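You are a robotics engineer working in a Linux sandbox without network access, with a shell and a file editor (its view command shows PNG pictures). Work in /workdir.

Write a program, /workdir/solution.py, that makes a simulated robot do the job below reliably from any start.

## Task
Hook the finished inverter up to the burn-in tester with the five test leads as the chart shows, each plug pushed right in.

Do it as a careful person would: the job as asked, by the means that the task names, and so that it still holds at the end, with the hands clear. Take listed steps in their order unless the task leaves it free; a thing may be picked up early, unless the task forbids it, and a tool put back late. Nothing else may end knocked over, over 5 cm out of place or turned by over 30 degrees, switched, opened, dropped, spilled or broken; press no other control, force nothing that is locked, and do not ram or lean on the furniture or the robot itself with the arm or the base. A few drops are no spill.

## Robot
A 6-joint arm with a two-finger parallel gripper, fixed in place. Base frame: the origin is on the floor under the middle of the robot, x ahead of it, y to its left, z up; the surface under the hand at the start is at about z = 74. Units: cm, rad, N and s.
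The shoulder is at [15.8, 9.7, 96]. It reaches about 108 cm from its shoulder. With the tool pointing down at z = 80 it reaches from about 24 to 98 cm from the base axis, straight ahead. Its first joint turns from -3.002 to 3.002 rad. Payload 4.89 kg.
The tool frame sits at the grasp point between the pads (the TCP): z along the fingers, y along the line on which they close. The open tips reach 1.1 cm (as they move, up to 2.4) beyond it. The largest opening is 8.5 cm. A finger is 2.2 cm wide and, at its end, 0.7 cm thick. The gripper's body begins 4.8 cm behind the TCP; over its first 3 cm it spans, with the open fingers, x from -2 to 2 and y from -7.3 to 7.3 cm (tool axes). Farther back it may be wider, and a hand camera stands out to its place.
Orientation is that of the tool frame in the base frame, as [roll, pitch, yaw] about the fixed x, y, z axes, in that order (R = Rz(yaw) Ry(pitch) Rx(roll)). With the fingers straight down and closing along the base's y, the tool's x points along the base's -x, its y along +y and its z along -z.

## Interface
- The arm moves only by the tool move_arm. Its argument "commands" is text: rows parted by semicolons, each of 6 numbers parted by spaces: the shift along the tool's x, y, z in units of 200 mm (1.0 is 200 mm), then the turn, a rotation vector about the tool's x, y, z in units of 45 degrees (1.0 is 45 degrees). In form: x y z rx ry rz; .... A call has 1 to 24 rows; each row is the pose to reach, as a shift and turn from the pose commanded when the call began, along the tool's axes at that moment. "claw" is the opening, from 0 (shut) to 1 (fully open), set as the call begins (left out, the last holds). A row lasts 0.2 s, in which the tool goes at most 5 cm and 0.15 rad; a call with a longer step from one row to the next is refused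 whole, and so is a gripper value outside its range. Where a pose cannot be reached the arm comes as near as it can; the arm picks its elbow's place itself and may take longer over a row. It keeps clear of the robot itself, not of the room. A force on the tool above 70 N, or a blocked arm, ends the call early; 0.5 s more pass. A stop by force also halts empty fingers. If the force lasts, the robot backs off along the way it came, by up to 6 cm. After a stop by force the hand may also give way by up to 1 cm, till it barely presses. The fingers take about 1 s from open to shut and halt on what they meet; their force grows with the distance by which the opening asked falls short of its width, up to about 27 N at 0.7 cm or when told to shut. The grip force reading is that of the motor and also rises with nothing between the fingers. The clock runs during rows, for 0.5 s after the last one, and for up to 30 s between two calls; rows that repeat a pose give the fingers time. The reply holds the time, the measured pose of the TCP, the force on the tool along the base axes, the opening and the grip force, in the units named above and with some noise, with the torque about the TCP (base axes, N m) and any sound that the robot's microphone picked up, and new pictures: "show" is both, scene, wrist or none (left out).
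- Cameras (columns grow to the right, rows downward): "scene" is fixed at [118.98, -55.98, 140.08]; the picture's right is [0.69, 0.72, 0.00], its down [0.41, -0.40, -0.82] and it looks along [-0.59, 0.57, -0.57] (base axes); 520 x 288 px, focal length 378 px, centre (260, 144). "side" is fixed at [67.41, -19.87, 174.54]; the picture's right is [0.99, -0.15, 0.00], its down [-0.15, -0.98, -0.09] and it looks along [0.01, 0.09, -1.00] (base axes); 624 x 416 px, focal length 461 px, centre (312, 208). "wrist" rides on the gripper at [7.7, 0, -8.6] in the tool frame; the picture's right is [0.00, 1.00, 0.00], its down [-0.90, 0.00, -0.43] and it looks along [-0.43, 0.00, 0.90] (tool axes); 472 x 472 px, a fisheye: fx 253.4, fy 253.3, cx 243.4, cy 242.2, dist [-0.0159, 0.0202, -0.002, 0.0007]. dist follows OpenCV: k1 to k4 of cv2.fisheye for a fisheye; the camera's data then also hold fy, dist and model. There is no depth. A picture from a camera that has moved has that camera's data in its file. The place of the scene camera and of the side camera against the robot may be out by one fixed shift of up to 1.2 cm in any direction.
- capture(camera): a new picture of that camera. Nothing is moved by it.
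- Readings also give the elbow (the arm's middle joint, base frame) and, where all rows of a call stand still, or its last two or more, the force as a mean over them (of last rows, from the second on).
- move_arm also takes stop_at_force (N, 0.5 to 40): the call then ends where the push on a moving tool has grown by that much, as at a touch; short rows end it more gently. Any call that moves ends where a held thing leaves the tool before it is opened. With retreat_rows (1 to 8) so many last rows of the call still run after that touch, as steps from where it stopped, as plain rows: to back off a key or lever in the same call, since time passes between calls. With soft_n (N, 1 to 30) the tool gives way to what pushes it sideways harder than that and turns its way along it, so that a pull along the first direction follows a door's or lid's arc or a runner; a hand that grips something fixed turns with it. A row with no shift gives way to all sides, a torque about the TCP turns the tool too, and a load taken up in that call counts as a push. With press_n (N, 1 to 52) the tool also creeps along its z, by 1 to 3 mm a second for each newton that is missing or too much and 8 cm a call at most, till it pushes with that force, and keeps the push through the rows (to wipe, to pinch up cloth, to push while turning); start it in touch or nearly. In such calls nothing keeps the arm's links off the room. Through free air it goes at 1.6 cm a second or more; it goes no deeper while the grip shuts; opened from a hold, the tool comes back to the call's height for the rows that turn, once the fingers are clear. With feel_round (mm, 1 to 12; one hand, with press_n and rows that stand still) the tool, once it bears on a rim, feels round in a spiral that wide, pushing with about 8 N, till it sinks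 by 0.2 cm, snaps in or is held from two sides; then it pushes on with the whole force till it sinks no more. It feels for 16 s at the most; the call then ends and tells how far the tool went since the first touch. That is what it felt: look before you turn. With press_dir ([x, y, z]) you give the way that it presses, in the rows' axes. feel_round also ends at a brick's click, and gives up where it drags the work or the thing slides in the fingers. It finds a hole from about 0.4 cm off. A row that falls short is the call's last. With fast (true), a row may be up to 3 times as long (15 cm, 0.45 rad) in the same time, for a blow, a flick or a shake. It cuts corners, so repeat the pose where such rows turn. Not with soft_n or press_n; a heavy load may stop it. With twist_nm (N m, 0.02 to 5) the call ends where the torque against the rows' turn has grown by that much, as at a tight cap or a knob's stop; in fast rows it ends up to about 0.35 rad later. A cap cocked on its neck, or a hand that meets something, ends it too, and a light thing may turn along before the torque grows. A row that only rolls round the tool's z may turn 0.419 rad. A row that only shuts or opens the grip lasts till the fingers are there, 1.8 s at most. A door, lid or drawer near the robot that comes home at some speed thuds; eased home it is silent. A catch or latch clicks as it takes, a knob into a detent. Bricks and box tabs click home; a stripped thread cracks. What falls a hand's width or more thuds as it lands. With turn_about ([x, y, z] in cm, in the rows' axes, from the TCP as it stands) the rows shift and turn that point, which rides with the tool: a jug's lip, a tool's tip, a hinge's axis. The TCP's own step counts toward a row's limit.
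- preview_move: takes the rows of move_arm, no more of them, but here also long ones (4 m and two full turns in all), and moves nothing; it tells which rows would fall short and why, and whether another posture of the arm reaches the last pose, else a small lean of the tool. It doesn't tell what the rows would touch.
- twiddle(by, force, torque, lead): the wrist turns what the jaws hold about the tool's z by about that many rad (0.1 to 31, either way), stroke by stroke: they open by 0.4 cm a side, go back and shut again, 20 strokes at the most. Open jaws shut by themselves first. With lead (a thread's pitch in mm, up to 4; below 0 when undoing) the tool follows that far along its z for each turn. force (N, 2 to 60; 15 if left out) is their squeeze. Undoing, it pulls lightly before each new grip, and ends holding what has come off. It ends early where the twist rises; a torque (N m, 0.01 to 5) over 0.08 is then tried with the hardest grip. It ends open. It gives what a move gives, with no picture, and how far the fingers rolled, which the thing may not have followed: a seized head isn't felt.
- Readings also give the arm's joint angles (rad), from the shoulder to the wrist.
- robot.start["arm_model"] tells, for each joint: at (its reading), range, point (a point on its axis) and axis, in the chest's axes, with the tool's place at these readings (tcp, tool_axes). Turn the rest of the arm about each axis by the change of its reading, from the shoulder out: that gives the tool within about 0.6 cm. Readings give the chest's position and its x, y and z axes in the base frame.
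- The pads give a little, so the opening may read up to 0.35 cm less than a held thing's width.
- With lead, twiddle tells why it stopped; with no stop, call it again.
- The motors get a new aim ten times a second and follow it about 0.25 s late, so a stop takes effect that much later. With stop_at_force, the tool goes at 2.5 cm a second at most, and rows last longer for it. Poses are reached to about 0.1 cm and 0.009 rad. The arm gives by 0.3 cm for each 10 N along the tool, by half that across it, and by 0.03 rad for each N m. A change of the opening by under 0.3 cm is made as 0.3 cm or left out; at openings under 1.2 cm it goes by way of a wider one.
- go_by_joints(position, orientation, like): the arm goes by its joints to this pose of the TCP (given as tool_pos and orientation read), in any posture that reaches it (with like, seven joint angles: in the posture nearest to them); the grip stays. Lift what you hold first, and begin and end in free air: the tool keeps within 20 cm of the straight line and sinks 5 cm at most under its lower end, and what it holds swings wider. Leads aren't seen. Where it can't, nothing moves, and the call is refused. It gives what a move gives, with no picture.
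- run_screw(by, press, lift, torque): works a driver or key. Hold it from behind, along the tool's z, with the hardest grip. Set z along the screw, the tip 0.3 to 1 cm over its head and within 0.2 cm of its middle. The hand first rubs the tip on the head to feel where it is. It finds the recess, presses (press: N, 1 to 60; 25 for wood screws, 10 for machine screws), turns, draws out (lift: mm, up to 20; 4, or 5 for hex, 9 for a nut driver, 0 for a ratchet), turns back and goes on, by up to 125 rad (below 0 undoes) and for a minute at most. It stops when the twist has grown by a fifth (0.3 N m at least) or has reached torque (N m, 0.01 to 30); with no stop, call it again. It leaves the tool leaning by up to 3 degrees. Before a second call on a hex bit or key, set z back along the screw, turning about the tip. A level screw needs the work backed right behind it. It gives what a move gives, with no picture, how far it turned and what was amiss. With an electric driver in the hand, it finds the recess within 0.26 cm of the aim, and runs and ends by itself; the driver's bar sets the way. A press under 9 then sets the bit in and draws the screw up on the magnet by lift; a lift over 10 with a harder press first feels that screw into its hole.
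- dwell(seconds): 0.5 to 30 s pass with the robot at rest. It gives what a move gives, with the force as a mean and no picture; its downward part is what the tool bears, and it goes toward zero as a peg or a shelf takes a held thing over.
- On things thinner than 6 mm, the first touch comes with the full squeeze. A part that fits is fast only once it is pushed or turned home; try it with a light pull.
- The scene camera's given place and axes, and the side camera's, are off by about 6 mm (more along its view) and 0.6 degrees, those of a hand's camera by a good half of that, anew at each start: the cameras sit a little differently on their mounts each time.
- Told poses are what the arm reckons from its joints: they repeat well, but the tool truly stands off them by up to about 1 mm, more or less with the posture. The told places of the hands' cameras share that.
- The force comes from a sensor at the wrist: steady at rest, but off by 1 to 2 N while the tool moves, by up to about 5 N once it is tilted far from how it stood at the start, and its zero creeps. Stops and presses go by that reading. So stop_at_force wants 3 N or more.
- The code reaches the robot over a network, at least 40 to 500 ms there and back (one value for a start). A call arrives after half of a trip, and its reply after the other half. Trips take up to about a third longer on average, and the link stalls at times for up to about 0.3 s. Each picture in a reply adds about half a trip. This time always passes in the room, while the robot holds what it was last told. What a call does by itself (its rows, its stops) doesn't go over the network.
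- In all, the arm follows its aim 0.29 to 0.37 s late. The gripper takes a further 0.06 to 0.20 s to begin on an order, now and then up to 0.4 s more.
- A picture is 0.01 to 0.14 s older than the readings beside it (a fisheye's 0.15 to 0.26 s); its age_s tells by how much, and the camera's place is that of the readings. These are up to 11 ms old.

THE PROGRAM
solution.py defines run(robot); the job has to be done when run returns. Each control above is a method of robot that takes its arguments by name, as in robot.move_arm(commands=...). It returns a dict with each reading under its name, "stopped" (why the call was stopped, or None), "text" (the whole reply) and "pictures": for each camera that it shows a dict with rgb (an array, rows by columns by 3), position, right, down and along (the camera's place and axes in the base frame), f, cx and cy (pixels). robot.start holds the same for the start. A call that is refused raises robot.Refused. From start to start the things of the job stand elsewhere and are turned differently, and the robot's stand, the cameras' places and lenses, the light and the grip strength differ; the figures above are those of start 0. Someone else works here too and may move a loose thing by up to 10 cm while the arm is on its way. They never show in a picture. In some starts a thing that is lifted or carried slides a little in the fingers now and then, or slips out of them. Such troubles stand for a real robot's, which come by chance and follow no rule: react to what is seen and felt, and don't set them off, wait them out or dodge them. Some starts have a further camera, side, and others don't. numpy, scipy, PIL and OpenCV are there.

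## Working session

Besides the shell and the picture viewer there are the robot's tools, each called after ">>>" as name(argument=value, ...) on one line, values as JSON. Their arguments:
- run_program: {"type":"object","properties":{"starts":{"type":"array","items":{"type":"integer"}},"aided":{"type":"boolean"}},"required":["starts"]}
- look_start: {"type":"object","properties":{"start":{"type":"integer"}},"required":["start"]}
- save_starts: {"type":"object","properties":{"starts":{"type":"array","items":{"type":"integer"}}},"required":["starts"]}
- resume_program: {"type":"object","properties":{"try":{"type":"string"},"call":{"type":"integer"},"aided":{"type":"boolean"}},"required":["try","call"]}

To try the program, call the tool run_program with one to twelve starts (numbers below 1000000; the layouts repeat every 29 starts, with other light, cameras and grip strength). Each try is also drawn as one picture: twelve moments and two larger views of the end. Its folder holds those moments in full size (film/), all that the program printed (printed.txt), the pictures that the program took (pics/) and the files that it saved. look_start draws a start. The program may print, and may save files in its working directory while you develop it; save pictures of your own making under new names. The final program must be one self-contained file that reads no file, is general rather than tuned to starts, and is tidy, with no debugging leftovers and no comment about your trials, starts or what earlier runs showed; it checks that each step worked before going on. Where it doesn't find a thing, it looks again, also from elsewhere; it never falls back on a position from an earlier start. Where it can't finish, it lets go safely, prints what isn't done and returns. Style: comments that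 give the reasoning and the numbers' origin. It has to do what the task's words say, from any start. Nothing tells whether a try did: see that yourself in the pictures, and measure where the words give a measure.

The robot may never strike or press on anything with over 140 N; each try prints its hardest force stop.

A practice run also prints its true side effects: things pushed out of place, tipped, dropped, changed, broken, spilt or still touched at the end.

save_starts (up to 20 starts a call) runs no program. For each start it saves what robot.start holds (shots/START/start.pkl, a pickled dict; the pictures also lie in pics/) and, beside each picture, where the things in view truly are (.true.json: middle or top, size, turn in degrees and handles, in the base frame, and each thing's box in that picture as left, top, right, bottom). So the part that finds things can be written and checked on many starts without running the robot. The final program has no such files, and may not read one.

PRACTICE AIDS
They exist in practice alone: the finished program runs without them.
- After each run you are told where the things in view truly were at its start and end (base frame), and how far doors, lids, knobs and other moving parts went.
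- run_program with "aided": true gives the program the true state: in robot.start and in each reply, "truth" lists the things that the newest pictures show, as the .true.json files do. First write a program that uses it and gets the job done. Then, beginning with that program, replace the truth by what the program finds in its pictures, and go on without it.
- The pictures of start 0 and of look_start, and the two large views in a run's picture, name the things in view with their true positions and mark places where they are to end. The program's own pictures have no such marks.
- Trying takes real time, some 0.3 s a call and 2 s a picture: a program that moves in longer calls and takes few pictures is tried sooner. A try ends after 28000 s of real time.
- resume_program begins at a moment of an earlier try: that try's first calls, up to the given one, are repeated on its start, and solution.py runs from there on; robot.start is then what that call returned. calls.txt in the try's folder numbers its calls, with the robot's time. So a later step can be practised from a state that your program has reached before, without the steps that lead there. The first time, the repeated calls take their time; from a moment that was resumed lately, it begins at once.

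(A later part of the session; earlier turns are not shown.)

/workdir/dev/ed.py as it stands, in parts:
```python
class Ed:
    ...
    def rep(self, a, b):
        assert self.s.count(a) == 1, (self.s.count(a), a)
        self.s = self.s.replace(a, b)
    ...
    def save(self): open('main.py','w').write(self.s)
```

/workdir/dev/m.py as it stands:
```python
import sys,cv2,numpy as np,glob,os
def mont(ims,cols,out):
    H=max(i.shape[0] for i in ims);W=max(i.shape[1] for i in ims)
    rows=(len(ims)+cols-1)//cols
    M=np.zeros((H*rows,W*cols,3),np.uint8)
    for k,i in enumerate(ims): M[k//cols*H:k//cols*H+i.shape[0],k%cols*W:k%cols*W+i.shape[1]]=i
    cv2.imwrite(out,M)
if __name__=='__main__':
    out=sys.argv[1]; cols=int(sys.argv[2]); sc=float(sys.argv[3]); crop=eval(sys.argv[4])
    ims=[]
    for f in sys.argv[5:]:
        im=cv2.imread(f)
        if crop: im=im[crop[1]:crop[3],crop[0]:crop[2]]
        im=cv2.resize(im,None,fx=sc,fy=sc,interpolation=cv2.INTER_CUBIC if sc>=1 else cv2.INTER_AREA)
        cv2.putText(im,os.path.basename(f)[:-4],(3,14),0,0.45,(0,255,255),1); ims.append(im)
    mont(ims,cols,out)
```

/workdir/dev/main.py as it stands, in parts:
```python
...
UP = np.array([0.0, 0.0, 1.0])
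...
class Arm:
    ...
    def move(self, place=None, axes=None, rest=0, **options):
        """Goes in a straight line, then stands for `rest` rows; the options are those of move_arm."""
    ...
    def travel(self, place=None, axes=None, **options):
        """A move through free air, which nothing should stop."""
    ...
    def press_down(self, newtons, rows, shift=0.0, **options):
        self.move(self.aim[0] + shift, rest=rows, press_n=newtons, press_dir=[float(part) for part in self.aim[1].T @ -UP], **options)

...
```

```bash
cd /workdir/dev; sed -n 420,820p main.py
```

```text
# ---------------------------------------------------------------- plugs

def likeness(rgb, colour, hues):
    """A measure that is about 1 higher on a lead of that colour than beside it; NaN out of sight.

    Shade and gloss leave the hue alone, so it is compared with `hues`, taken from the socket rings
    in the same light. Black has no hue; it is just darker than all that is round it.
    """
    hue, saturation, value = hsv(rgb)
    if colour == "black":
        like = -2.0 * np.log(value + 8)
    else:
        like = np.exp(-0.5 * (wrap(hue - hues[colour]) / HUE_WINDOWS[colour]) ** 2) * ramp(saturation, 0.2, 0.4)
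    return np.where(np.isfinite(rgb[..., 0]), like, np.nan).astype(np.float32)


def agreed(scores):
    """The mean over the views that show a place; if just one of several does, it counts half."""
    return np.nansum(scores, 0) / np.maximum(np.isfinite(scores).sum(0), min(len(scores), 2))


def upright_score(view, tops, like, strict):
    """How clearly a plug stands under each of a grid of tops, up to 1, by a picture of its likeness.

    It has to stand out on both flanks and beyond its top; if `strict`, all round the far side
    of the top, which no strip of shadow does but its own cable may spoil in a single view.
    """
    side = unit(np.cross(tops - view.pose()[0], UP))
    beyond = np.cross(UP, side)

    def contrast(depth, way):
        inside, outside = (view.sample(tops - depth * UP + reach * way, like) for reach in (0.3, 1.0))
        return np.tanh(1.5 * (inside - outside))

    flanks = [np.mean([contrast(depth, way) for depth in (0.2, 1.0, 1.8)], 0) for way in (side, -side)]
    rim = [contrast(0.0, way) for way in (beyond, 0.71 * (beyond + side), 0.71 * (beyond - side))]
    return np.min(flanks + (rim if strict else [np.max(rim, 0)]), 0)


def spot_plugs(views, tops, colour, hues, least):
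    """Those of a grid of tops under which the views agree on an upright plug, the clearest first."""
    scores = [upright_score(view, tops, likeness(view.rgb, colour, hues), len(views) > 1) for view in views]
    return [tops[at] for at in peaks(ndimage.gaussian_filter(agreed(scores), 0.7), least, 9)]


def outline_strength(view, tops):
    """How well an upright plug's outline lies on the picture's edges, for each of a list of tops."""
    side = unit(np.cross(tops.mean(0) - view.pose()[0], UP))
    outline = [(0.0, way) for way in spokes(20)] + list(itertools.product(np.arange(0.3, 2.5, 0.3), (side, -side)))
    inside, outside = (view.sample(tops[:, None] + [way * (PLUG_R + gap) - depth * UP for depth, way in outline])
                       for gap in (-0.09, 0.09))
    # The root keeps a few strong edges from outweighing many faint ones.
    return np.sqrt(np.linalg.norm(inside - outside, axis=-1)).mean(1)


def fit_plug(views, top):
    """Refines the top of an upright plug to about 0.2 cm, coarse to fine."""
    views = [view for view in views if view.shows(top, 1.6)]
    for reach in (0.9, 0.15) if views else ():
        tops = grid(top, reach, reach, reach / 9).reshape(-1, 3)
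        top = tops[np.nansum([outline_strength(view, tops) for view in views], 0).argmax()]
    return top


class Sighting:
    """Several views of one lead, for finding a plug that may lie anyhow."""

    def __init__(self, views, colour, hues):
        self.pictures = [(view, likeness(view.rgb, colour, hues)) for view in views]

    def stands_in(self, socket):
        """Whether all views show the lead's colour where a plug's top would be; a bare ring fools only one."""
        top, panel = socket + (PLUG_BODY - 0.2) * UP + 0.3 * spokes(8), socket + 2.2 * spokes(16)
        contrasts = [np.median(view.sample(top[None], like)) - np.median(view.sample(panel[None], like))
                     for view, like in self.pictures if view.shows(top[0], 0.7) and view.shows(socket, 2.3)]
        return min(contrasts, default=0) > 0.4

    def thick_spots(self, points):
        """Those of a block of points where the lead is thicker than its cable but not as wide as a ring."""
        patches = []
        for view, like in self.pictures:
            scale = view.focal[0] / (view.pose()[0][2] - points[..., 2].mean())     # pixels a cm
            discs = [cv2.getStructuringElement(cv2.MORPH_ELLIPSE, (2 * round(r * scale) + 1,) * 2) for r in (0.35, 1.0)]
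            narrow, wide = (cv2.morphologyEx(np.nan_to_num(like, nan=np.nanmin(like)), cv2.MORPH_OPEN, disc)
                            for disc in discs)
            patch = np.where(np.isfinite(like), np.tanh(1.5 * (narrow - wide)), np.nan)
            patches.append([view.sample(layer, patch) for layer in points])
        return [points[at] for at in peaks(ndimage.gaussian_filter(agreed(patches), 1.0), 0.2, 7)]

    def body_score(self, middles, axes, blur):
        """How well each body's outline parts the lead's colour from the rest and lies on an edge."""
        scores = []
        for view, like in self.pictures:
            sight = unit(middles - view.pose()[0])
            side = unit(np.cross(sight, axes))
            ahead, bulge = np.cross(side, sight), np.cross(side, axes)
            bulge *= np.sign(np.sum(bulge * ahead, -1, keepdims=True))      # where an end's rim sticks out
            outline = [(at * axes + way * PLUG_R * side, way * side)
                       for way in (1, -1) for at in (-1.3, -0.45, 0.45, 1.3)]
            outline += [(way * (PLUG_BODY / 2 * axes + PLUG_R * (u * bulge + v * side)), way * (u * ahead + v * side))
                        for way in (1, -1) for u, v, _ in map(compass, (-60, -20, 20, 60))]
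            offsets, outward = np.moveaxis(np.array(outline), 1, 0)
            # The hue bleeds over an outline, so it is compared farther out than the plain colours.
            inner, outer = (view.sample(middles + offsets + gap * outward, like) for gap in (-blur - 0.1, blur + 0.2))
            near, far = (view.sample(middles + offsets + gap * outward) for gap in (-blur, blur))
            contrast = np.tanh(1.5 * (inner - outer))
            edge = np.sqrt(np.linalg.norm(near - far, axis=-1) / 100).clip(0, 1) * (contrast > -0.1)
            parts = ((contrast + edge) / 2).reshape(4, 4, -1).mean(1)       # two flanks, two ends
            scores.append(0.7 * parts.mean(0) + 0.3 * parts[:2].min(0))     # any edge makes one flank
        return agreed(scores)

    def with_cable(self, top, axis, body_score):
        """The pose of the plug with that top and axis, turned so that its sleeve shows best."""
        across = unit(np.cross(axis, [0.1, 0.2, 1.0]))      # with any vector that the axis is unlikely to be
        ways = spokes(48)[:, :2] @ [across, np.cross(axis, across)]
        sleeves = top + SLEEVE_AT * axis + np.linspace(0.95, 2.0, 4)[:, None, None] * ways
        scores = []
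        for view, like in self.pictures:
            beside = 0.55 * unit(np.cross(top - view.pose()[0], ways))
            on, left, right = (view.sample(sleeves + way * beside, like) for way in (0, 1, -1))
            scores.append(np.tanh(1.5 * (on - np.maximum(left, right))).mean(0))
        score = ndimage.gaussian_filter1d(agreed(scores), 1.0, mode="wrap")
        # A crossing of cables has no body and a shadow no sleeve, but a sleeve may lie on a ring.
        return Pose(top, axis, ways[score.argmax()], body_score ** 2 * (0.2 + 0.8 * score.max()))

    def fit(self, near):
        """The best pose near a place, by trying ever smaller changes of the dozen best so far."""
        random = np.random.default_rng(0)
        middles, axes = near[None], UP[None]
        for spread, swing, blur in ((0.7, 9.0, 0.25), (0.4, 0.4, 0.2), (0.3, 0.25, 0.15),
                                    (0.2, 0.15, 0.12), (0.1, 0.1, 0.08), (0.05, 0.05, 0.08)):
            parents = random.integers(len(middles), size=1500)
            middles = np.r_[middles, middles[parents] + random.normal(0, spread, (len(parents), 3))]
            axes = np.r_[axes, unit(axes[parents] + random.normal(0, swing, (len(parents), 3)))]
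            scores = self.body_score(middles, axes, blur)
            best = np.argsort(-scores)[:12]
            middles, axes = middles[best], axes[best]
        # The sleeve is near the pin, which tells the two ends apart.
        return max((self.with_cable(middles[0] - PLUG_BODY / 2 * axis, axis, max(scores.max(), 0))
                    for axis in (axes[0], -axes[0])), key=lambda pose: pose.score)


class Plug:
    """One end of a lead: where it stands in its rack and which socket the chart gives it."""

    def __init__(self, colour, rack, other_rack, box, index):
        self.colour, self.box, self.index = colour, box, index
        self.name = f"{colour} lead's plug for the {box.name}"
        self.rack = Pose(rack, -UP, unit(other_rack - rack), 1.0)       # the lead runs straight from rack to rack
        self.tries = 0
        self.misses = 0     # grips and presses in a row that came to nothing
        self.home = False

    @property
    def socket(self):
        return self.box.places[self.index]


# ---------------------------------------------------------------- arm

class Arm:
    """Moves the grip point to poses in the base frame and keeps the latest readings."""

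    def __init__(self, robot):
        self.robot = robot
        self.aim = None
        self.held = None        # the pose of the plug that was last gripped, in the tool's axes
        self.snaps = 0
        self.note(robot.start)
        self.camera = self.axes.T @ (np.array(robot.start["pictures"]["wrist"]["position"]) - self.place)

    def note(self, reply):
        self.reply = reply
        self.axes = Rotation.from_euler("xyz", reply["orientation"]).as_matrix()
        self.place = np.array(reply["tool_pos"]) + GRIP_AHEAD * self.axes[:, 2]
        self.gap = reply["finger_gap"]
        self.stopped = reply["stopped"]
        self.snaps += "snap" in str(reply.get("heard"))
        # Rows count from the commanded pose. It is tracked here, but after a stop, a press or a
        # pose out of reach the robot goes on from where it stands.
        if (self.aim is None or self.stopped or distance(self.aim[0], self.place) > 0.2
                or Rotation.from_matrix(self.aim[1].T @ self.axes).magnitude() > 0.015):
            self.aim = self.place, self.axes

    def move(self, place=None, axes=None, rest=0, **options):
        """Goes in a straight line, then stands for `rest` rows; the options are those of move_arm."""
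        start, frame = self.aim
        place = start if place is None else np.asarray(place, float)
        axes = frame if axes is None else axes
        shift = frame.T @ (place - start - GRIP_AHEAD * (axes[:, 2] - frame[:, 2]))
        twist = Rotation.from_matrix(frame.T @ axes).as_rotvec()
        count = max(1, math.ceil(max(np.linalg.norm(shift) / ROW_SHIFT, np.linalg.norm(twist) / ROW_TURN)))
        if count + rest > 24:
            self.move((start + place) / 2, frame @ Rotation.from_rotvec(twist / 2).as_matrix())
            if not self.stopped:
                self.move(place, axes, rest, **options)
            return
        last = np.r_[shift / 20, twist / (np.pi / 4)]
        rows = [last * min(row / count, 1) for row in range(1, count + rest + 1)]
        self.aim = place, axes
        self.note(self.robot.move_arm(commands=";".join(" ".join(f"{value:.5f}" for value in row) for row in rows),
                                      **options))

    def travel(self, place=None, axes=None, **options):
        """A move through free air, which nothing should stop."""
        if axes is not None:
            middle = (self.aim[0] + place) / 2
            now, then = (wrist_roll(middle, heading(-frame[:, 0])) for frame in (self.aim[1], axes))
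            if abs(then - now) > 150:       # the short way round might lead past the last joint's stop
                self.travel(middle, within_reach(middle, hand_axes(heading(-axes[:, 0]) - (then - now) / 2)))
        self.move(place, axes, **options)
        if axes is not None and "out of reach" in self.reply["text"]:       # nearer the base there is room to turn
            inward = -8 * compass(heading(place))
            self.move(self.place + inward)
            self.move(place + inward, axes)
            self.move(place, axes, **options)
        if self.stopped:
            raise Setback(f"the arm was stopped on its way: {self.stopped}")

    def rise_to(self, z, **options):
        self.travel([*self.aim[0][:2], max(z, self.aim[0][2])], **options)

    def press_down(self, newtons, rows, shift=0.0, **options):
        self.move(self.aim[0] + shift, rest=rows, press_n=newtons, press_dir=[float(part) for part in self.aim[1].T @ -UP], **options)

    def lower_to(self, place):
        """Lowers the open hand; it ends 0.25 cm short of any touch, as shutting moves the tips on."""
        self.move(place - 0.25 * UP, stop_at_force=4)
        self.travel(self.place + 0.25 * UP)

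    def shut_on(self, pose):
        self.move(claw=0)
        self.held = pose.seen_from(self.place, self.axes)

    def holds_something(self):
        return 0.15 < self.gap < 2.5 and self.reply["gripper_force"] > 5

    def holds_plug(self):
        return abs(self.gap - 2 * PLUG_R) < 0.35    # the give of the pads


# ---------------------------------------------------------------- the job

class HookUp:
    def __init__(self, robot):
        self.robot = robot
        self.arm = Arm(robot)
        self.mount = np.zeros(6)
        self.centre = np.array([65.0, 0.0, BENCH_Z + BOX_HEIGHT])   # middle of the arm's reach, till sockets are seen
        self.along = self.back = None       # along the row of sockets, away from the robot; toward the chart
        self.hues = {}
        self.boxes = []
        self.leads = {}                     # colour: (plug for the inverter, plug for the tester)

    @property
    def panel_z(self):
        return self.centre[2]

    @property
    def frame(self):
        return np.array([self.along, self.back, UP])

    @property
    def chart_axes(self):
        """Right, up and outward on the chart, which leans back by some 30 degrees behind the boxes."""
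        right = np.cross(self.back, UP)
        return np.array([right, self.back, UP]) @ turn(right, 60).T

    @property
    def over_chart(self):
        return self.panel_z - BOX_HEIGHT + CHART_HEIGHT + 5

    def look(self, place=None, axes=None, **options):
        """A wrist view from that pose; the extra row lets the arm settle, as the picture lags."""
        self.arm.travel(place, axes, rest=1, show="wrist", **options)
        return View(self.arm.reply["pictures"]["wrist"], self.mount).without_gripper()

    def look_at(self, target, yaw, span, lean=None, toward=None):
        """A view from `span` away with the target well clear of the fingers.

        Unless told otherwise the hand leans away from the robot for far targets and toward it
        for near ones, which keeps all of them in reach.
        """
        if lean is None:
            lean, toward = np.clip(np.hypot(*target[:2]) - 65, -15, 25), heading(target)
        axes = hand_axes(yaw, lean, toward)
        return self.look(target - span * axes[:, 2] - axes @ self.arm.camera, axes)

    def bench_heading(self, degrees):
        """A heading counted from the row of sockets: 90 is toward the chart."""
        return heading(compass(degrees)[:2] @ [self.along, self.back])

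    # ------------------------------------------------------------ survey

    def find_sockets(self):
        """Finds the middle of the sockets, the way their row runs and which side is the front."""
        aims = []
        for camera in ("scene", "side"):
            if camera in self.robot.start["pictures"]:
                picture = self.robot.capture(camera=camera)["pictures"][camera]
                rings = find_rings(View(picture, np.zeros(6)), self.centre, 50, 0.7)
                if len(rings) >= 5:
                    aims.append(np.mean([ring.place for ring in rings], 0))
                    break
        aims += [np.r_[65 * compass(way)[:2], self.panel_z] for way in (0, 30, -30)]
        self.arm.rise_to(self.over_chart, claw=CLAW)
        for aim in aims:
            for _ in range(2):      # a glimpse of some sockets tells where to look next
                view = self.look_at(aim, -90, 38, lean=0)
                places = np.array([ring.place for ring in find_rings(view, aim, 45, 0.85)])
                if len(places) >= 2 * len(COLOURS):
                    return self.take_bearings(view, places)
                if len(places) < 3:
                    break
                aim = places.mean(0)
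        raise Setback("the sockets were not found")

    def take_bearings(self, view, places):
        def in_line(pair):
            return np.sum(np.abs(np.cross(places - pair[0], unit(pair[1] - pair[0]))[:, 2]) < 0.6), distance(*pair)

        def print_on(side):
            return np.nanmedian([view.sample(grid(place + LABEL_OFFSET * side, 0.6, 0.6, 0.1)).mean(-1).std()
                                 for place in places])

        a, b = max(itertools.combinations(places, 2), key=in_line)
        self.centre = places.mean(0)
        self.along = unit(b - a) * math.copysign(1, (b - a) @ self.centre)
        self.back = min((way * np.cross(UP, self.along) for way in (1, -1)), key=print_on)

    def survey(self, shift):
        """Looks the bench over and works out which plug goes where; `shift` varies the viewpoints."""
        self.find_sockets()
        origin = self.centre + shift @ self.frame

        def view_of(u, v, yaw, span):
            return self.look_at(origin + [u, v, 0] @ self.frame, self.bench_heading(yaw), span)

        chart = origin + CHART_AT @ self.frame      # reading it forgives 7 cm of error
        text_axes = np.array([np.cross(self.back, UP), self.back, UP])
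        views = [self.look_at(origin, self.bench_heading(-90), 38, lean=0)]
        chart_view = self.look_at(chart, self.bench_heading(-90), 28, lean=35, toward=heading(self.back))
        # Each box's print and each rack from close by and from two sides, then all from behind.
        views += [view_of(11, -3, -90, 22), view_of(-16, -6, -75, 23), view_of(-17, -9, 0, 24),
                  view_of(14, -10, 0, 25), view_of(16, -9, 60, 26)]
        self.arm.rise_to(self.over_chart)
        views.append(self.look_at(origin - 4 * self.back, self.bench_heading(90), 38, lean=0))

        rings = calibrate(views, self.centre)
        self.mount = chart_view.mount = views[0].mount
        self.centre = np.mean([ring.place for ring in rings], 0)
        self.hues = {colour: hsv(np.median([ring.rgb for ring in rings if ring.colour == colour] or [UP], 0))[0]
                     for colour in HUES}
        entries = read_chart(chart_view, chart, self.chart_axes)
        wiring = {}
        for colour, names in entries.items():
            labels = {k: [line for view in views
                          for line in lettering(view, ring.place - LABEL_OFFSET * self.back, 2.1, 0.85, text_axes)]
                      for k, ring in enumerate(rings) if ring.colour == colour}
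            ends = [named_socket(name, labels) for name in names]
            if None not in ends and ends[0] != ends[1]:
                wiring[colour] = ends
        if not wiring:
            raise Setback("the chart could not be read")
        self.pair_up(rings, wiring, self.find_racked_plugs(views))

    def find_racked_plugs(self, views):
        """For each colour the tops of its two plugs, one on either side in front of the boxes."""
        racked, taken = {}, []
        for colour in COLOURS:      # black comes last, as the shaded side of any plug is dark too
            ends = []
            for side in (-1, 1):
                middle = self.centre + [18 * side, -17, RACKED_TOP - BOX_HEIGHT] @ self.frame
                tops = grid(middle, 16, 12, 0.25, self.frame)
                spots = spot_plugs(views, tops, colour, self.hues, 0.5 if colour == "black" else 0.2)
                ends += [fit_plug(views, top) for top in spots if all(distance(top, other) > 1.5 for other in taken)][:1]
            taken += ends
            if len(ends) == 2:
                racked[colour] = ends
        return racked

    def pair_up(self, rings, wiring, racked):
        """Sorts the sockets into the two boxes and gives each plug the socket on its own side."""
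        def box_of(ring):
            return min((distance(ring.place, rings[ends[side]].place), side)
                       for ends in wiring.values() for side in (0, 1))[1]

        members = [[k for k, ring in enumerate(rings) if box_of(ring) == side] for side in (0, 1)]
        colours = wiring.keys() & racked.keys()
        if len(colours) < len(self.leads):
            raise Setback("it showed less than the one before")
        self.boxes = [Box(name, [rings[k] for k in ks]) for name, ks in zip(("inverter", "tester"), members)]
        self.leads = {}
        for colour in colours:
            tops = sorted(racked[colour], key=lambda top: distance(top, self.boxes[0].places.mean(0)))
            self.leads[colour] = [Plug(colour, tops[side], tops[1 - side], self.boxes[side],
                                       members[side].index(wiring[colour][side])) for side in (0, 1)]

    # ------------------------------------------------------------ an upright plug
```

```bash
cd /workdir/dev; sed -n 820,1250p main.py
```

```text
    @property
    def clear_z(self):
        """Height at which a pin passes over the plugs that are in."""
        return self.panel_z + PLUG_BODY + 1.3

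    @property
    def carry_z(self):
        return self.clear_z + PLUG_PIN + PLUG_BODY - GRIP_DEPTH

    def partner(self, plug):
        return next(end for end in self.leads[plug.colour] if end is not plug)

    def front_row(self, box):
        row = box.places[box.places @ self.back < np.min(box.places @ self.back) + 2]
        return row[np.argsort(row @ self.along)]

    def cable_heading(self, plug):
        """The way the cable should leave the socket: to the front, where it covers no other socket.

        It slants toward the lead's other end, and by more where it must pass a socket in front.
        """
        slant = 55 if (plug.socket - self.front_row(plug.box)[0]) @ self.back > 4 else 22
        return self.bench_heading(-90 + math.copysign(slant, (self.partner(plug).socket - plug.socket) @ self.along))

    def grip_axes(self, pose):
        """Tool axes with a finger on either side of an upright plug's cable."""
        yaw = heading(pose.cable * math.copysign(1, pose.cable @ self.along))
        # Pointing straight down the arm reaches 98 cm at most, so farther out the hand leans outward.
        return hand_axes(np.clip(yaw, *heading(self.along) + np.array([-45, 45])),
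                         20 if np.hypot(*pose.top[:2]) > 80 else 0)

    def sight_in_rack(self, plug):
        """The plug's pose after a last look from close by."""
        axes, top = self.grip_axes(plug.rack), plug.rack.top
        self.arm.rise_to(self.carry_z)
        view = self.look([*(top - 2 * axes[:, 0])[:2], self.carry_z], axes, claw=CLAW)
        if not spot_plugs([view], grid(top, 1.5, 1.5, 0.25), plug.colour, self.hues, 0.25):
            raise Setback("it is not in its rack")
        seen = fit_plug([view], top)
        # If it has not moved, two sightings are better than one.
        return plug.rack._replace(top=(seen + top) / 2 if distance(seen, top) < 0.5 else seen)

    def draw_out(self, plug, pose):
        """Grips an upright plug and lifts it out of its hole."""
        axes, top = self.grip_axes(pose), pose.top
        self.arm.travel([*top[:2], max(top[2] + 3, self.panel_z + 3)], axes, claw=CLAW)
        self.arm.lower_to(top - GRIP_DEPTH * UP)
        if self.arm.place[2] > top[2] + 0.2:    # a finger on the cable's sleeve still leaves enough to grip
            raise Setback("the fingers met something on their way down to it")
        self.arm.shut_on(pose._replace(axis=-UP, score=1.0))     # its hole holds it upright
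        if not self.arm.holds_plug():
            raise Setback(f"the fingers shut to {self.arm.gap} cm, not on the plug")
        # Once the pin is out it rises toward the other end, which keeps the lead slack, and away
        # from the bench's edge, as far as 9 cm short of the sockets.
        self.arm.travel(self.arm.aim[0] + (PLUG_PIN + 0.6) * UP)
        ahead = top + 5 * plug.rack.cable + max((self.centre - top) @ self.back - 9, 0) * self.back
        self.arm.travel([*ahead[:2], self.carry_z])

    def upright_grip(self, plug):
        """How to hold the gripped plug upright, with its cable as near to its heading as the arm allows.

        The hand faces away from the robot. If it has to lean back, it comes from the front or from
        the far side, since any other way would bring the arm's wrist down onto the boxes.
        """
        held, obstacles = self.arm.held, self.obstacles()
        tip = held.tip * [1, 0, 1]      # the pads centre the plug

        def cost(axes):     # in degrees that the cable is off
            place = plug.socket - 1.4 * UP - axes @ tip
            return (abs(wrap(heading(axes @ held.cable) - self.cable_heading(plug)))
                    + 50 * overreach(place, axes) + 10 * crowding(obstacles, place, axes))

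        yaws = range(-70, 71, 5) if held.lean > -10 else range(-115, 1, 5)
        axes = min((hand_axes(self.bench_heading(yaw), held.lean) for yaw in yaws), key=cost)
        return Grip(axes, axes @ tip)

    def hover(self, plug, grip):
        """Brings the pin over its socket, wherever the box stands by now."""
        for _ in range(4):
            expected = plug.socket
            view = self.look(np.r_[expected[:2], self.clear_z] - grip.tip, grip.axes)
            if not self.arm.holds_plug():
                raise Setback("it slipped out of the fingers")
            if self.arm.held.lean <= -10:       # the fingers hide the rings; the search has just seen them
                return
            seen = plug.box.follow(view)
            if (plug.index in seen or len(seen) >= 3) and distance(plug.socket, expected) < 1.0:
                return
            if len(seen) < 3:       # from higher up the whole box shows
                plug.box.follow(self.look(self.arm.aim[0] + 6 * UP))
        raise Setback("its socket was not found")

    def push_in(self, plug, forces):
        """Feels the pin into the socket, presses with rising forces until it snaps home, and lets go."""
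        if not (self.arm.holds_plug() and self.can_go_in(self.arm.held)):
            raise Setback("it is held awkwardly and is first laid on its box")
        grip = self.upright_grip(plug)
        for spiral in (4, 8):
            self.hover(plug, grip)
            mouth = plug.socket - grip.tip      # the grip point when the pin is level with the panel
            snaps = self.arm.snaps
            self.arm.move(mouth - 0.8 * UP, stop_at_force=5)
            if self.arm.place[2] > mouth[2] + 0.8:
                raise Setback("it has slid in the fingers")
            self.arm.press_down(14, 9, feel_round=spiral)       # too little to wedge a slanting pin
            depth = mouth[2] - self.arm.place[2]
            if depth > PLUG_PIN + 0.6 or not self.arm.holds_plug():
                raise Setback("it gave way in the fingers")
            # A pin enters 0.5 cm freely; one that is caught twice higher up has slid out of the fingers a bit.
            if self.arm.stopped and (depth > 0.25 or spiral > 4):
                for newtons in forces:
                    if self.arm.snaps == snaps:
                        self.arm.press_down(newtons, 9)
                plug.home = self.arm.snaps > snaps
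                self.arm.move(claw=CLAW)
                self.arm.rise_to(self.carry_z)
                return
            self.arm.rise_to(self.carry_z)
        raise Setback("the pin did not find the hole")

    def press_on_top(self, plug, aside=np.zeros(3)):
        """Pushes a plug that stands proud right in with the shut fingertips, where it cannot slide.

        A slanting one would jam, so its top, `aside` of the socket, is first drawn upright.
        """
        axes = within_reach(plug.socket, hand_axes(self.bench_heading(0)))
        seated = plug.socket + PLUG_BODY * UP - FINGERTIP * axes[:, 2]
        snaps = self.arm.snaps
        self.arm.travel([*(seated + aside)[:2], self.carry_z], axes, claw=0, rest=4)
        self.arm.move(seated + aside - 0.6 * UP, stop_at_force=4)
        if self.arm.stopped:
            if aside.any():
                self.arm.press_down(8, 3)
                self.arm.press_down(8, 3, shift=-aside)
            self.arm.press_down(48, 12)     # the firmest push fit takes 45 N
            plug.home = self.arm.snaps > snaps or abs(self.arm.place[2] - seated[2]) < 0.4
        self.arm.rise_to(self.carry_z)
        if not plug.home:
            plug.misses += 1
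            raise Setback("it does not sit in its socket")

    # ------------------------------------------------------------ a stray plug

    def views_round(self, place, offsets, span):
        """Views of places on the panels' level, at offsets from `place` along the row and toward the chart."""
        self.arm.rise_to(self.carry_z, claw=CLAW)
        return [self.look_at(np.r_[place[:2], self.panel_z] + u * self.along + v * self.back,
                             self.bench_heading(-75), span) for u, v in offsets]

    def scan(self, shift=0):
        """Six views that show each part of the bench at least twice."""
        offsets = np.array([(-17, -13), (-17, 0), (0, 0), (0, -13), (18, -13), (18, 0)])
        views = self.views_round(self.centre, offsets + shift, 26)
        for box in self.boxes:
            box.follow(min(views, key=lambda view: distance(view.pose()[0], box.places.mean(0))))
        return views

    def close_up(self, plug, place):
        """Views from four sides, slanting enough to show how the plug tilts."""
        return Sighting(self.views_round(place, [(-10, -2), (0, -7), (9, -2), (0, 6)], 18), plug.colour, self.hues)

    def standing_tops(self, colours=COLOURS):
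        """The tops of the plugs that are in, and of those that still wait in their racks."""
        return [plug.socket + PLUG_BODY * UP if plug.home else plug.rack.top
                for colour in colours for plug in self.leads.get(colour, ()) if plug.home or not plug.tries]

    def search(self, plug):
        """The pose of a plug that is not where it should be."""
        def possible(pose):     # not another plug, not a dot on the chart, not sunk in a box as a ring seems to be
            on_ring = any(distance(pose.middle[:2], place[:2]) < 2.2 for box in self.boxes for place in box.places)
            return (all(distance(pose.middle[:2], top[:2]) > 1.2 for top in lookalikes)
                    and (pose.middle - self.centre) @ self.back < 9.5
                    and not (on_ring and pose.middle[2] < self.panel_z + 0.3))

        lookalikes = self.standing_tops(COLOURS if plug.colour == "black" else [plug.colour])
        sighting = Sighting(self.scan(plug.tries % 3 - 1), plug.colour, self.hues)
        block = np.array([grid(self.centre - 11 * self.back + z * UP, 38, 21, 0.4, self.frame)
                          for z in np.arange(-BOX_HEIGHT - 0.8, PLUG_BODY, 0.4)])
        guesses = [guess for guess in map(sighting.fit, sighting.thick_spots(block)[:30]) if possible(guess)]
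        best = None
        for _ in range(4):      # from close by a guess looks up to twice as clear as from afar
            guess = max(guesses, key=lambda pose: pose.score, default=None)
            if guess is None or 2 * guess.score < (best.score if best else SURE / 4):
                break
            guesses = [other_guess for other_guess in guesses if distance(other_guess.middle, guess.middle) > 2.5]
            pose = self.close_up(plug, guess.middle).fit(guess.middle)
            if possible(pose) and pose.score > (best.score if best else SURE / 2):
                best = pose
        if best is None:
            raise Setback("it was not found")
        if -0.14 < best.axis[2] < 0.22:     # the tilt is seen to some 10 degrees, so such a plug lies flat
            level = compass(heading(best.axis))
            return best._replace(top=best.middle - PLUG_BODY / 2 * level, axis=level)
        return best

    def obstacles(self):
        """Points on the chart and on the tops of the boxes, of the racks and of the plugs that stand in them."""
        def slab(places, *margins):
            local = np.array(places) @ self.frame.T
            low, high = local.min(0), local.max(0)
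            return grid((low + high) / 2 @ self.frame, *(high - low)[:2] / 2 + margins, 0.3, self.frame)

        parts = [grid(self.centre + CHART_AT @ self.frame, 25, 20, 1.0, self.chart_axes)]
        # Both boxes are 14 cm deep, with their front rows 4 cm from the edge.
        parts += [slab(self.front_row(box) + 3 * self.back, 3.2, 7.0) for box in self.boxes]
        parts += [slab([plug.rack.top - PLUG_BODY * UP for plug in side], 1.75) for side in zip(*self.leads.values())]
        parts += [slab([top], PLUG_R) for top in self.standing_tops()]
        return np.concatenate([part.reshape(-1, 3) for part in parts])

    def ways_to_grip(self, pose):
        """The ways to take a stray plug: by its body, its pin and its cable, the best first.

        Best is one with room for the hand, then one where both fingers reach equally far down,
        then one from which the plug can be held upright.
        """
        sleeve = pose.top + SLEEVE_AT * pose.axis
        # A finger that so much as grazes the sleeve skews the plug or hooks it, so the sleeve gets a margin.
        points = np.r_[self.obstacles(), np.linspace(pose.top, pose.tip, 12),
                       sleeve + np.linspace(1.0, 2.4, 6)[:, None] * pose.cable + 0.8 * UP - 0.3 * pose.axis]
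        # An upright plug mostly leans on the front of a box, so there the fingers close along the row.
        toward_pin = heading(pose.axis + 0.25 * pose.axis[2] * self.back)

        def way(spot, yaw, lean, on_body):
            axes = within_reach(spot, hand_axes(allowed_yaw(spot, yaw), lean))
            # The fingertips' lowest corner goes 0.5 cm under the spot, which is 0.15 over a plug's bed.
            place = spot - FINGERTIP * axes[:, 2] + (FINGER_HALF * abs(axes[2, 0]) - 0.5) * UP
            fit = on_body and self.can_go_in(pose.seen_from(place, axes))
            return Way((crowding(points, place, axes), abs(axes[2, 1]) > 0.2, not fit,
                        abs(wrist_roll(spot, yaw)) > 100), place, axes)

        spots = [(pose.top + depth * pose.axis, toward_pin, depth < SLEEVE_AT) for depth in (1.3, 0.8, 4.4)]
        spots += [(sleeve + out * pose.cable, heading(pose.cable), False) for out in (2.1, 3.2)]
        spots += [(pose.middle, self.bench_heading(yaw), False) for yaw in (0, 90)]     # square to the boxes
        return sorted((min((way(spot, yaw + about, lean, on_body) for lean in (0, 15, 28, -20) for about in (0, 180)),
                           key=itemgetter(0)) for spot, yaw, on_body in spots), key=itemgetter(0))

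    @staticmethod
    def can_go_in(held):
        """Whether the plug's pose in the hand is known and lets the hand, camera and all, clear the panel."""
        return held.score >= SURE and -MOST_LEAN <= held.lean <= 25

    def pick_up(self, plug, pose):
        """Lifts a stray plug; each way that fails is followed by the next best."""
        ways = self.ways_to_grip(pose)
        for _ in ways:
            _, place, axes = ways[plug.misses % len(ways)]
            above = [*place[:2], self.carry_z]
            plug.misses += 1
            self.arm.travel(above, axes, claw=CLAW)
            self.arm.lower_to(place - 0.2 * UP)
            got_down = self.arm.place[2] < place[2] + 0.6
            if got_down:
                self.arm.shut_on(pose)
            self.arm.travel(above)
            if self.arm.holds_something():
                plug.misses = 0
                return
            if got_down:        # the fingers may have moved it, so it takes a new look
                break
        raise Setback("the fingers could not get hold of it")

    def free_spot(self, plug):
        """A place on the bare strip behind the front rows: between two sockets, near the plug's own."""
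        spots = [(a + b) / 2 + 4.7 * self.back for row in map(self.front_row, self.boxes) for a, b in zip(row, row[1:])
                 if min(distance((a + b) / 2, end) for end in row[[0, -1]]) > 2.4]      # else it may roll off
        # It takes 4.5 cm for a plug and a finger, and the lead stays slack toward its other end.
        return min(spots, key=lambda spot: (any(distance(spot[:2], top[:2]) < 4.5 for top in self.standing_tops()),
                                            3 * distance(spot, plug.socket) + distance(spot, self.partner(plug).socket)))

    def lay_aside(self, plug):
        """Carries the plug over a free spot and turns it so that it will lie well for the next grip.

        It may turn by 25 degrees as it settles. One that is held upright is tilted to the side where it is to fall.
        """
        held, spot = self.arm.held, self.free_spot(plug)
        wanted = self.cable_heading(plug) + 20 * (plug.tries % 3 - 1)       # a little different each time

        def lying(axes, turned=0):
            axis = compass(heading(axes @ held.axis) + turned)
            cable = np.cross(UP, axis)
            return Pose(spot + PLUG_R * UP - PLUG_BODY / 2 * axis, axis,
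                        cable * math.copysign(1, cable @ axes @ held.cable), 1.0)

        def cost(axes):     # in degrees that the cable is off
            awkward = sum(any(self.ways_to_grip(lying(axes, turned))[0].drawbacks[:3]) for turned in (-25, 0, 25))
            return abs(wrap(heading(lying(axes).cable) - wanted)) + 70 * awkward

        yaws = [yaw for yaw in range(-180, 180, 20) if abs(wrist_roll(spot, yaw)) < 150]
        axes = min((within_reach(spot, hand_axes(yaw, tilt, yaw + 90))
                    for yaw in yaws for tilt in ((-25, 25) if abs(held.lean) < 35 else (0,))), key=cost)
        self.arm.rise_to(self.carry_z)
        self.arm.travel([*(lying(axes).tip - axes @ held.tip)[:2], self.carry_z], axes)

    def let_go(self):
        """Opens the hand safely: what it holds is first set down."""
        if self.arm.holds_something():
            self.arm.move([*self.arm.place[:2], self.panel_z - BOX_HEIGHT], stop_at_force=4)
        self.arm.move(claw=CLAW)
        self.arm.move([*self.arm.place[:2], max(self.arm.place[2], self.carry_z)])

    # ------------------------------------------------------------ all of it

    def connect(self, plug):
        """One try at getting a plug home, from wherever it is."""
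        pose = self.sight_in_rack(plug) if plug.tries == 1 else self.search(plug)
        upright = pose.axis[2] < -0.92
        aside = (pose.middle - plug.socket) * [1, 1, 0]
        if upright and np.linalg.norm(aside) < 1.0 and plug.misses < 3:
            self.press_on_top(plug, 1.6 * aside)        # the top is 1.6 times as high over the panel as the middle
        elif upright and distance(pose.top, plug.rack.top) < 1.5 and plug.tries % 3:
            self.draw_out(plug, pose)
            self.push_in(plug, [30, 40])
        else:
            self.pick_up(plug, pose)
            self.push_in(plug, [])      # held from the side, it would turn under a firm push
        if not plug.home:
            self.press_on_top(plug)

    def connect_lead(self, ends):
        """While one end goes in the other is still racked, so the order with more slack is taken.

        The ends take turns after three tries: putting one in also draws a stray one to a new place.
        """
        order = min(ends, ends[::-1], key=lambda pair: distance(pair[0].socket, pair[1].rack.top))
        for plug in order * 3:
            for _ in range(3):
                if plug.home or plug.tries >= MOST_TRIES:
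                    break
                plug.tries += 1
                try:
                    self.connect(plug)
                except (Setback, self.robot.Refused) as setback:
                    print(f"The {plug.name}: {setback}.")
                    if self.arm.holds_something():
                        with contextlib.suppress(Setback):      # else it is set down where the hand is
                            self.lay_aside(plug)
                    self.let_go()

    def check(self):
        """Looks whether the plugs that went in still stand in their sockets; true if all ten do."""
        views = self.scan()
        for colour, ends in self.leads.items():
            for plug in ends:
                plug.home = plug.home and Sighting(views, colour, self.hues).stands_in(plug.socket)
        return all(plug.home for ends in self.leads.values() for plug in ends)

    def work(self):
        for shift in ([0, 0, 0], [2, -2, 2], [-2, 1, -2], [0, -3, 0]):
            try:
                self.survey(np.array(shift))
            except Setback as setback:
                print(f"Survey: {setback}.")
            if len(self.leads) == len(COLOURS):
                break
        for _ in range(3 if self.leads else 0):
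            # The lead nearest the boxes goes first, so that none is drawn across a racked one.
            for ends in sorted(self.leads.values(), key=lambda pair: -pair[0].rack.top @ self.back):
                self.connect_lead(ends)
            if self.check():
                break

    def report(self):
        undone = [f"{colour} lead" for colour in COLOURS if colour not in self.leads]
        undone += [plug.name for ends in self.leads.values() for plug in ends if not plug.home]
        print("Not done: " + ", ".join(undone) + "." if undone else "All five leads are plugged in.")


def run(robot):
    job = HookUp(robot)
    try:
        job.work()
    except (Setback, robot.Refused) as setback:
        print(f"Stopped: {setback}.")
        job.let_go()
    job.report()
```

```bash
cd /workdir/dev; cat t15.py; cat lg.py | head -50; cat sh.py; cat spy.py; cat force.py; ls ../runs | tail -30
```

```text
from sh import *
import glob,os
for p in sorted(glob.glob('/workdir/runs/01[78]*/log.pkl')):
    run=os.path.basename(os.path.dirname(p)); L=log(run)
    for i,(t,k,r) in enumerate(L):
        s=r.get('stopped') or ''
        if s and not any(w in s for w in('changed by as much','it sank','left the tool')): print(run,s[:90]); rows(L,i-1,i+1)
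import pickle,numpy as np,cv2,sys
from m import mont
from scipy.spatial.transform import Rotation
np.set_printoptions(precision=2,suppress=True,linewidth=220)
def log(run): return pickle.load(open(f'/workdir/runs/{run}/log.pkl','rb'))
def G(r): return np.array(r['tool_pos'])+Rotation.from_euler('xyz',r['orientation']).as_matrix()[:,2]
def bgr(r,cam='wrist'): return r['pictures'][cam]['rgb'][:,:,::-1].copy()
def show(L,a=0,b=None,pref=''):
    for i,(t,k,r) in list(enumerate(L))[a:b]:
        if 'tool_pos' in r and t.startswith(pref):
            print(i,t[:44],{x:y for x,y in k.items() if x not in('commands','press_dir')},'t%.0f'%r['time'],G(r),'F',r['ft_force'],'gap',r['finger_gap'],r['gripper_force'],r.get('heard',''),r.get('the tool went since the first touch',''),(r['stopped'] or '')[:50])
if __name__=='__main__':
    show(log(sys.argv[1]),int(sys.argv[2]),int(sys.argv[3]))
from lg import *
def rows(L,a,b):
    for i in range(a,b):
        t,k,r=L[i]
        if 'tool_pos' not in r: continue
        R=Rotation.from_euler('xyz',r['orientation']).as_matrix()
        print(i,t.replace('dropping<','')[:26],' '.join(f'{x[:4]}={y}' for x,y in k.items() if x not in('commands','press_dir','show')),G(r).round(1),'l%d'%np.degrees(np.arccos(min(1,-R[2,2]))),'F',r['ft_force'],'g',r['finger_gap'],r['gripper_force'],r.get('heard',''),(r['stopped'] or '')[15:40])

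_run = run
def run(robot):
    import pickle, inspect
    log = [('start', {}, robot.start)]
    class Spy:
        start = robot.start
        Refused = robot.Refused
        def __getattr__(self, name):
            def call(**kw):
                reply = getattr(robot, name)(**kw)
                fr = inspect.stack()[1:8]
                plug = next((f.frame.f_locals['plug'] for f in fr if 'plug' in f.frame.f_locals), None)
                tag = '<'.join(f.function for f in fr if f.function not in ('move', 'travel', 'run', 'work', '_run', '<module>'))
                log.append(((plug.colour + ' ' + plug.box.name[0].upper() + ' ' if plug else '') + tag, kw, reply))
                return reply
            return call
    try:
        _run(Spy())
    finally:
        pickle.dump(log, open('log.pkl', 'wb'))

_plain = run
class _Done(BaseException): pass
def run(robot):
    seed = int(abs(robot.start['pictures']['scene']['position'][0]) * 1000)
    rng = np.random.default_rng(seed)
    saved = draw, travel, search, connect = HookUp.draw_out, Arm.travel, HookUp.search, HookUp.connect
    plan = {(c, ['inverter', 'tester'][rng.integers(2)]): rng.uniform(0, 1) ** 1.5 * 2 for c in rng.choice(COLOURS, NDROPS, replace=False)}
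    state = dict(phase=None, extra=0)
    dropped = []
    slides = set(list(plan)[:NSLIDES]); shut = Arm.shut_on
    def shutting(self, pose):
        if not state.pop('slide', False): return shut(self, pose)
        p0, R0 = self.place, self.axes
        a, d = rng.uniform(5, 18) * rng.choice([-1, 1]), rng.uniform(0.1, 1.2)
        if np.hypot(*p0[:2]) > 90: a = -abs(a) * np.sign((R0 @ turn([0, 1, 0], 1))[2, 2] - R0[2, 2]) * -1
        travel(self, p0 + d * UP, R0 @ turn([0, 1, 0], a)); self.move(claw=0)
        self.held = pose.seen_from(p0, R0); print('FORCED SLIDE %.1f cm %d deg' % (d, a))
    Arm.shut_on = shutting
    def draw_out(self, plug, pose):
        state.update(phase=plan.pop((plug.colour, plug.box.name), None), count=0)
        if state['phase'] is not None:
            dropped.append(plug)
            if (plug.colour, plug.box.name) in slides: state.update(phase=None, slide=True)
        return draw(self, plug, pose)
    def dropping(self, place=None, axes=None, **kw):
        if state['phase'] is not None and self.holds_plug():
            state['count'] += 1
            f = state['phase'] - (state['count'] - 2)
            if f < 1:
                state['phase'] = None; p0, R0 = self.aim
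                R = R0 if axes is None else R0 @ Rotation.from_rotvec(f * Rotation.from_matrix(R0.T @ axes).as_rotvec()).as_matrix()
                travel(self, p0 + f * (np.array(place) - p0), R)
                self.move(claw=0.22, rest=2); self.move(claw=0)
                raise Setback('FORCED DROP')
        travel(self, place, axes, **kw)
    def searching(self, plug):
        p = search(self, plug)
        print(' found', (p.middle - self.centre + [71, 5.2, 79.2]).round(1), 'tilt %d pin %d sc %.2f' % (np.degrees(np.arccos(-p.axis[2])), heading(p.axis), p.score))
        return p
    def connecting(self, plug):
        state['extra'] += plug.tries > 1
        if state['extra'] > EXTRA: print('GAVE UP'); raise _Done
        connect(self, plug)
        if plug.tries > 1: print(' HOME', plug.tries)
        if not plan and all(p.home for p in dropped): print('ALL RECOVERED'); raise _Done
    HookUp.draw_out, Arm.travel, HookUp.search, HookUp.connect = draw_out, dropping, searching, connecting
    try: _plain(robot)
    except _Done: pass
    finally: HookUp.draw_out, Arm.travel, HookUp.search, HookUp.connect = saved; Arm.shut_on = shut
NDROPS, NSLIDES, EXTRA = 3, 2, 9
014_start214
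014_start215
014_start216
014_start217
014_start218
015_start211
015_start213
015_start215
015_start219
015_start220
015_start221
015_start222
015_start223
016_start213
017_start211
017_start215
017_start220
017_start222
017_start223
017_start224
017_start225
017_start226
018_start213
018_start215
018_start220
018_start222
018_start223
018_start224
018_start227
018_start228
```

```bash
cd /workdir/dev; cat t13.py; python t15.py 2>&1 | tail -40
```

```text
from sh import *
import glob,os
ims=[]
for p in sorted(glob.glob('/workdir/runs/018*/log.pkl')):
    run=os.path.basename(os.path.dirname(p)); L=log(run)
    for i,(t,k,r) in enumerate(L):
        if k.get('feel_round')==4:
            R=Rotation.from_euler('xyz',r['orientation']).as_matrix(); lean=-R[2,2]<.8
            if lean:
                s=next(n for n in range(i,0,-1) if L[n][1].get('claw')==0); Rs=Rotation.from_euler('xyz',L[s][2]['orientation']).as_matrix()
                ok=any('snap' in str(L[n][2].get('heard')) for n in range(i,min(len(L),i+7)))
                print(len(ims),run[-3:],t[:8],'pick l%d'%np.degrees(np.arccos(-Rs[2,2])),'z %.2f'%G(L[s][2])[2],'g',L[s][2]['finger_gap'],'in l%d'%np.degrees(np.arccos(-R[2,2])),r.get('the tool went since the first touch'),'z %.2f'%G(L[i-1][2])[2],bool(r['stopped']),'OK' if ok else '--')
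                im=cv2.resize(bgr(L[i-2][2])[225:365,190:300],None,fx=2,fy=2,interpolation=cv2.INTER_CUBIC); cv2.putText(im,'%d %s'%(len(ims),'OK' if ok else '--'),(3,18),0,.6,(0,0,255),2); ims.append(im)
mont(ims,7,'/workdir/view/a.png')
017_start211 stopped in row 7: the force on the tool passed its limit at 70 N (the readings are from af
240 red T press_on_top<connect stop=4 [79.5 24.8 84.3] l0 F [0.1, -0.1, 0.7] g 0.0 26.9  1: the force on the tool 
241 red T press_down<press_on_ pres=48 [79.6 24.8 83.8] l0 F [-1.3, -0.9, 3.7] g 0.0 26.7 snap 7: the force on the tool 
018_start215 stopped in row 5: the force on the tool passed its limit at 78 N (the readings are from af
278 red I press_on_top<connect stop=4 [53.  -1.4 84.3] l0 F [-0.4, -0.1, 2.1] g 0.0 25.0  1: the force on the tool 
279 red I press_down<press_on_ pres=48 [53.  -1.5 83.8] l0 F [0.2, -0.1, 1.6] g 0.0 24.7 snap 5: the force on the tool 
018_start220 stopped in row 6: the force on the tool passed its limit at 88 N (the readings are from af
97 blue T press_on_top<connec stop=4 [89.8  3.6 84.9] l0 F [-0.2, -0.2, 1.5] g 0.0 25.0  1: the force on the tool 
98 blue T press_down<press_on pres=48 [89.8  3.6 83.8] l0 F [-1.6, 1.3, 3.1] g 0.0 24.6 snap 6: the force on the tool 
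018_start223 stopped in row 5: the force on the tool passed its limit at 96 N (the readings are from af
264 black I press_on_top<conne stop=4 [52.1  8.7 84.3] l0 F [-0.2, 0.3, 2.1] g 0.0 28.4  1: the force on the tool 
265 black I press_down<press_o pres=48 [52.1  8.7 83.8] l0 F [0.8, 0.4, 1.1] g 0.0 28.9 snap 5: the force on the tool 
018_start224 stopped in row 5: the force on the tool passed its limit at 79 N (the readings are from af
58 green I press_on_top<conne stop=4 [74.7  8.7 84.2] l0 F [-0.2, 0.6, 1.2] g 0.0 29.1  1: the force on the tool 
59 green I press_down<press_o pres=48 [74.7  8.6 83.8] l0 F [-0.9, 0.4, 1.9] g 0.0 27.6 snap 5: the force on the tool 
018_start224 stopped in row 7: the force on the tool passed its limit at 71 N (the readings are from af
72 green T press_down<push_in pres=30 [84.4  8.7 81.7] l22 F [-6.8, 2.3, 29.8] g 1.27 38.8  
73 green T press_down<push_in pres=40 [84.5  8.7 81. ] l22 F [-3.5, 1.8, 7.6] g 1.27 38.2 snap 7: the force on the tool 
018_start227 stopped in row 7: the force on the tool passed its limit at 79 N (the readings are from af
141 green I press_on_top<conne stop=4 [69.8 13.7 84.7] l0 F [0.2, -0.2, 0.1] g 0.0 21.8  1: the force on the tool 
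142 green I press_down<press_o pres=48 [69.8 13.7 83.8] l0 F [1.7, -0.7, 2.6] g 0.0 16.5 snap 7: the force on the tool 
```

```bash
cd /workdir/dev; cp main.py main_v5.py; cat ed.py; python - <<'E'
from ed import Ed
e=Ed()
e.rep('''        self.move(self.aim[0] + shift, rest=rows, press_n=newtons, press_dir=[float(part) for part in self.aim[1].T @ -UP], **options)
''','''        down = [float(part) for part in self.aim[1].T @ -UP]
        self.move(self.aim[0] + shift, rest=rows, press_n=newtons, press_dir=down, **options)

    def press_home(self, forces):
        """Presses with rising forces until a snap is heard; one big step would end in a blow as the plug gives."""
        for newtons in forces:
            if not self.snapped:
                self.press_down(newtons, 9)
''')
e.rep('''        self.snaps = 0
''','''        self.snapped = False    # whether a plug was heard to snap home since this was last cleared
''')
e.rep('''        self.snaps += "snap" in str(reply.get("heard"))
''','''        self.snapped |= "snap" in str(reply.get("heard"))
''')
e.rep('''            snaps = self.arm.snaps
            self.arm.move(mouth''','''            self.arm.snapped = False
            self.arm.move(mouth''')
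e.rep('''                for newtons in forces:
                    if self.arm.snaps == snaps:
                        self.arm.press_down(newtons, 9)
                plug.home = self.arm.snaps > snaps
''','''                self.arm.press_home(forces)
                plug.home = self.arm.snapped
''')
e.rep('''        snaps = self.arm.snaps
        self.arm.travel([*(seated''','''        self.arm.snapped = False
        self.arm.travel([*(seated''')
e.rep('''            self.arm.press_down(48, 12)     # the firmest push fit takes 45 N
            plug.home = self.arm.snaps > snaps or abs''','''            self.arm.press_home([20, 30, 40, 48])       # the firmest push fit takes 45 N
            plug.home = self.arm.snapped or abs''')
e.save()
E
grep -n "snap" main.py; cat main.py spy.py > ../solution.py; python -c "import ast;ast.parse(open('/workdir/solution.py').read())"
```

```text
class Ed:
    def __init__(self, f='main.py'): self.f=f; self.s=open(f).read()
    def rep(self, a, b):
        assert self.s.count(a) == 1, (self.s.count(a), a)
        self.s = self.s.replace(a, b)
    def between(self, a, b, new):
        assert self.s.count(a) == 1, (self.s.count(a), a)
        i = self.s.index(a); j = self.s.index(b, i)
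        self.s = self.s[:i] + new + self.s[j:]
    def save(self): open('main.py','w').write(self.s)
5:felt into its socket and pressed until it is heard to snap. A plug that slips away is searched for,
588:        self.snapped = False    # whether a plug was heard to snap home since this was last cleared
598:        self.snapped |= "snap" in str(reply.get("heard"))
648:        """Presses with rising forces until a snap is heard; one big step would end in a blow as the plug gives."""
650:            if not self.snapped:
921:        """Feels the pin into the socket, presses with rising forces until it snaps home, and lets go."""
928:            self.arm.snapped = False
939:                plug.home = self.arm.snapped
953:        self.arm.snapped = False
961:            plug.home = self.arm.snapped or abs(self.arm.place[2] - seated[2]) < 0.4
```

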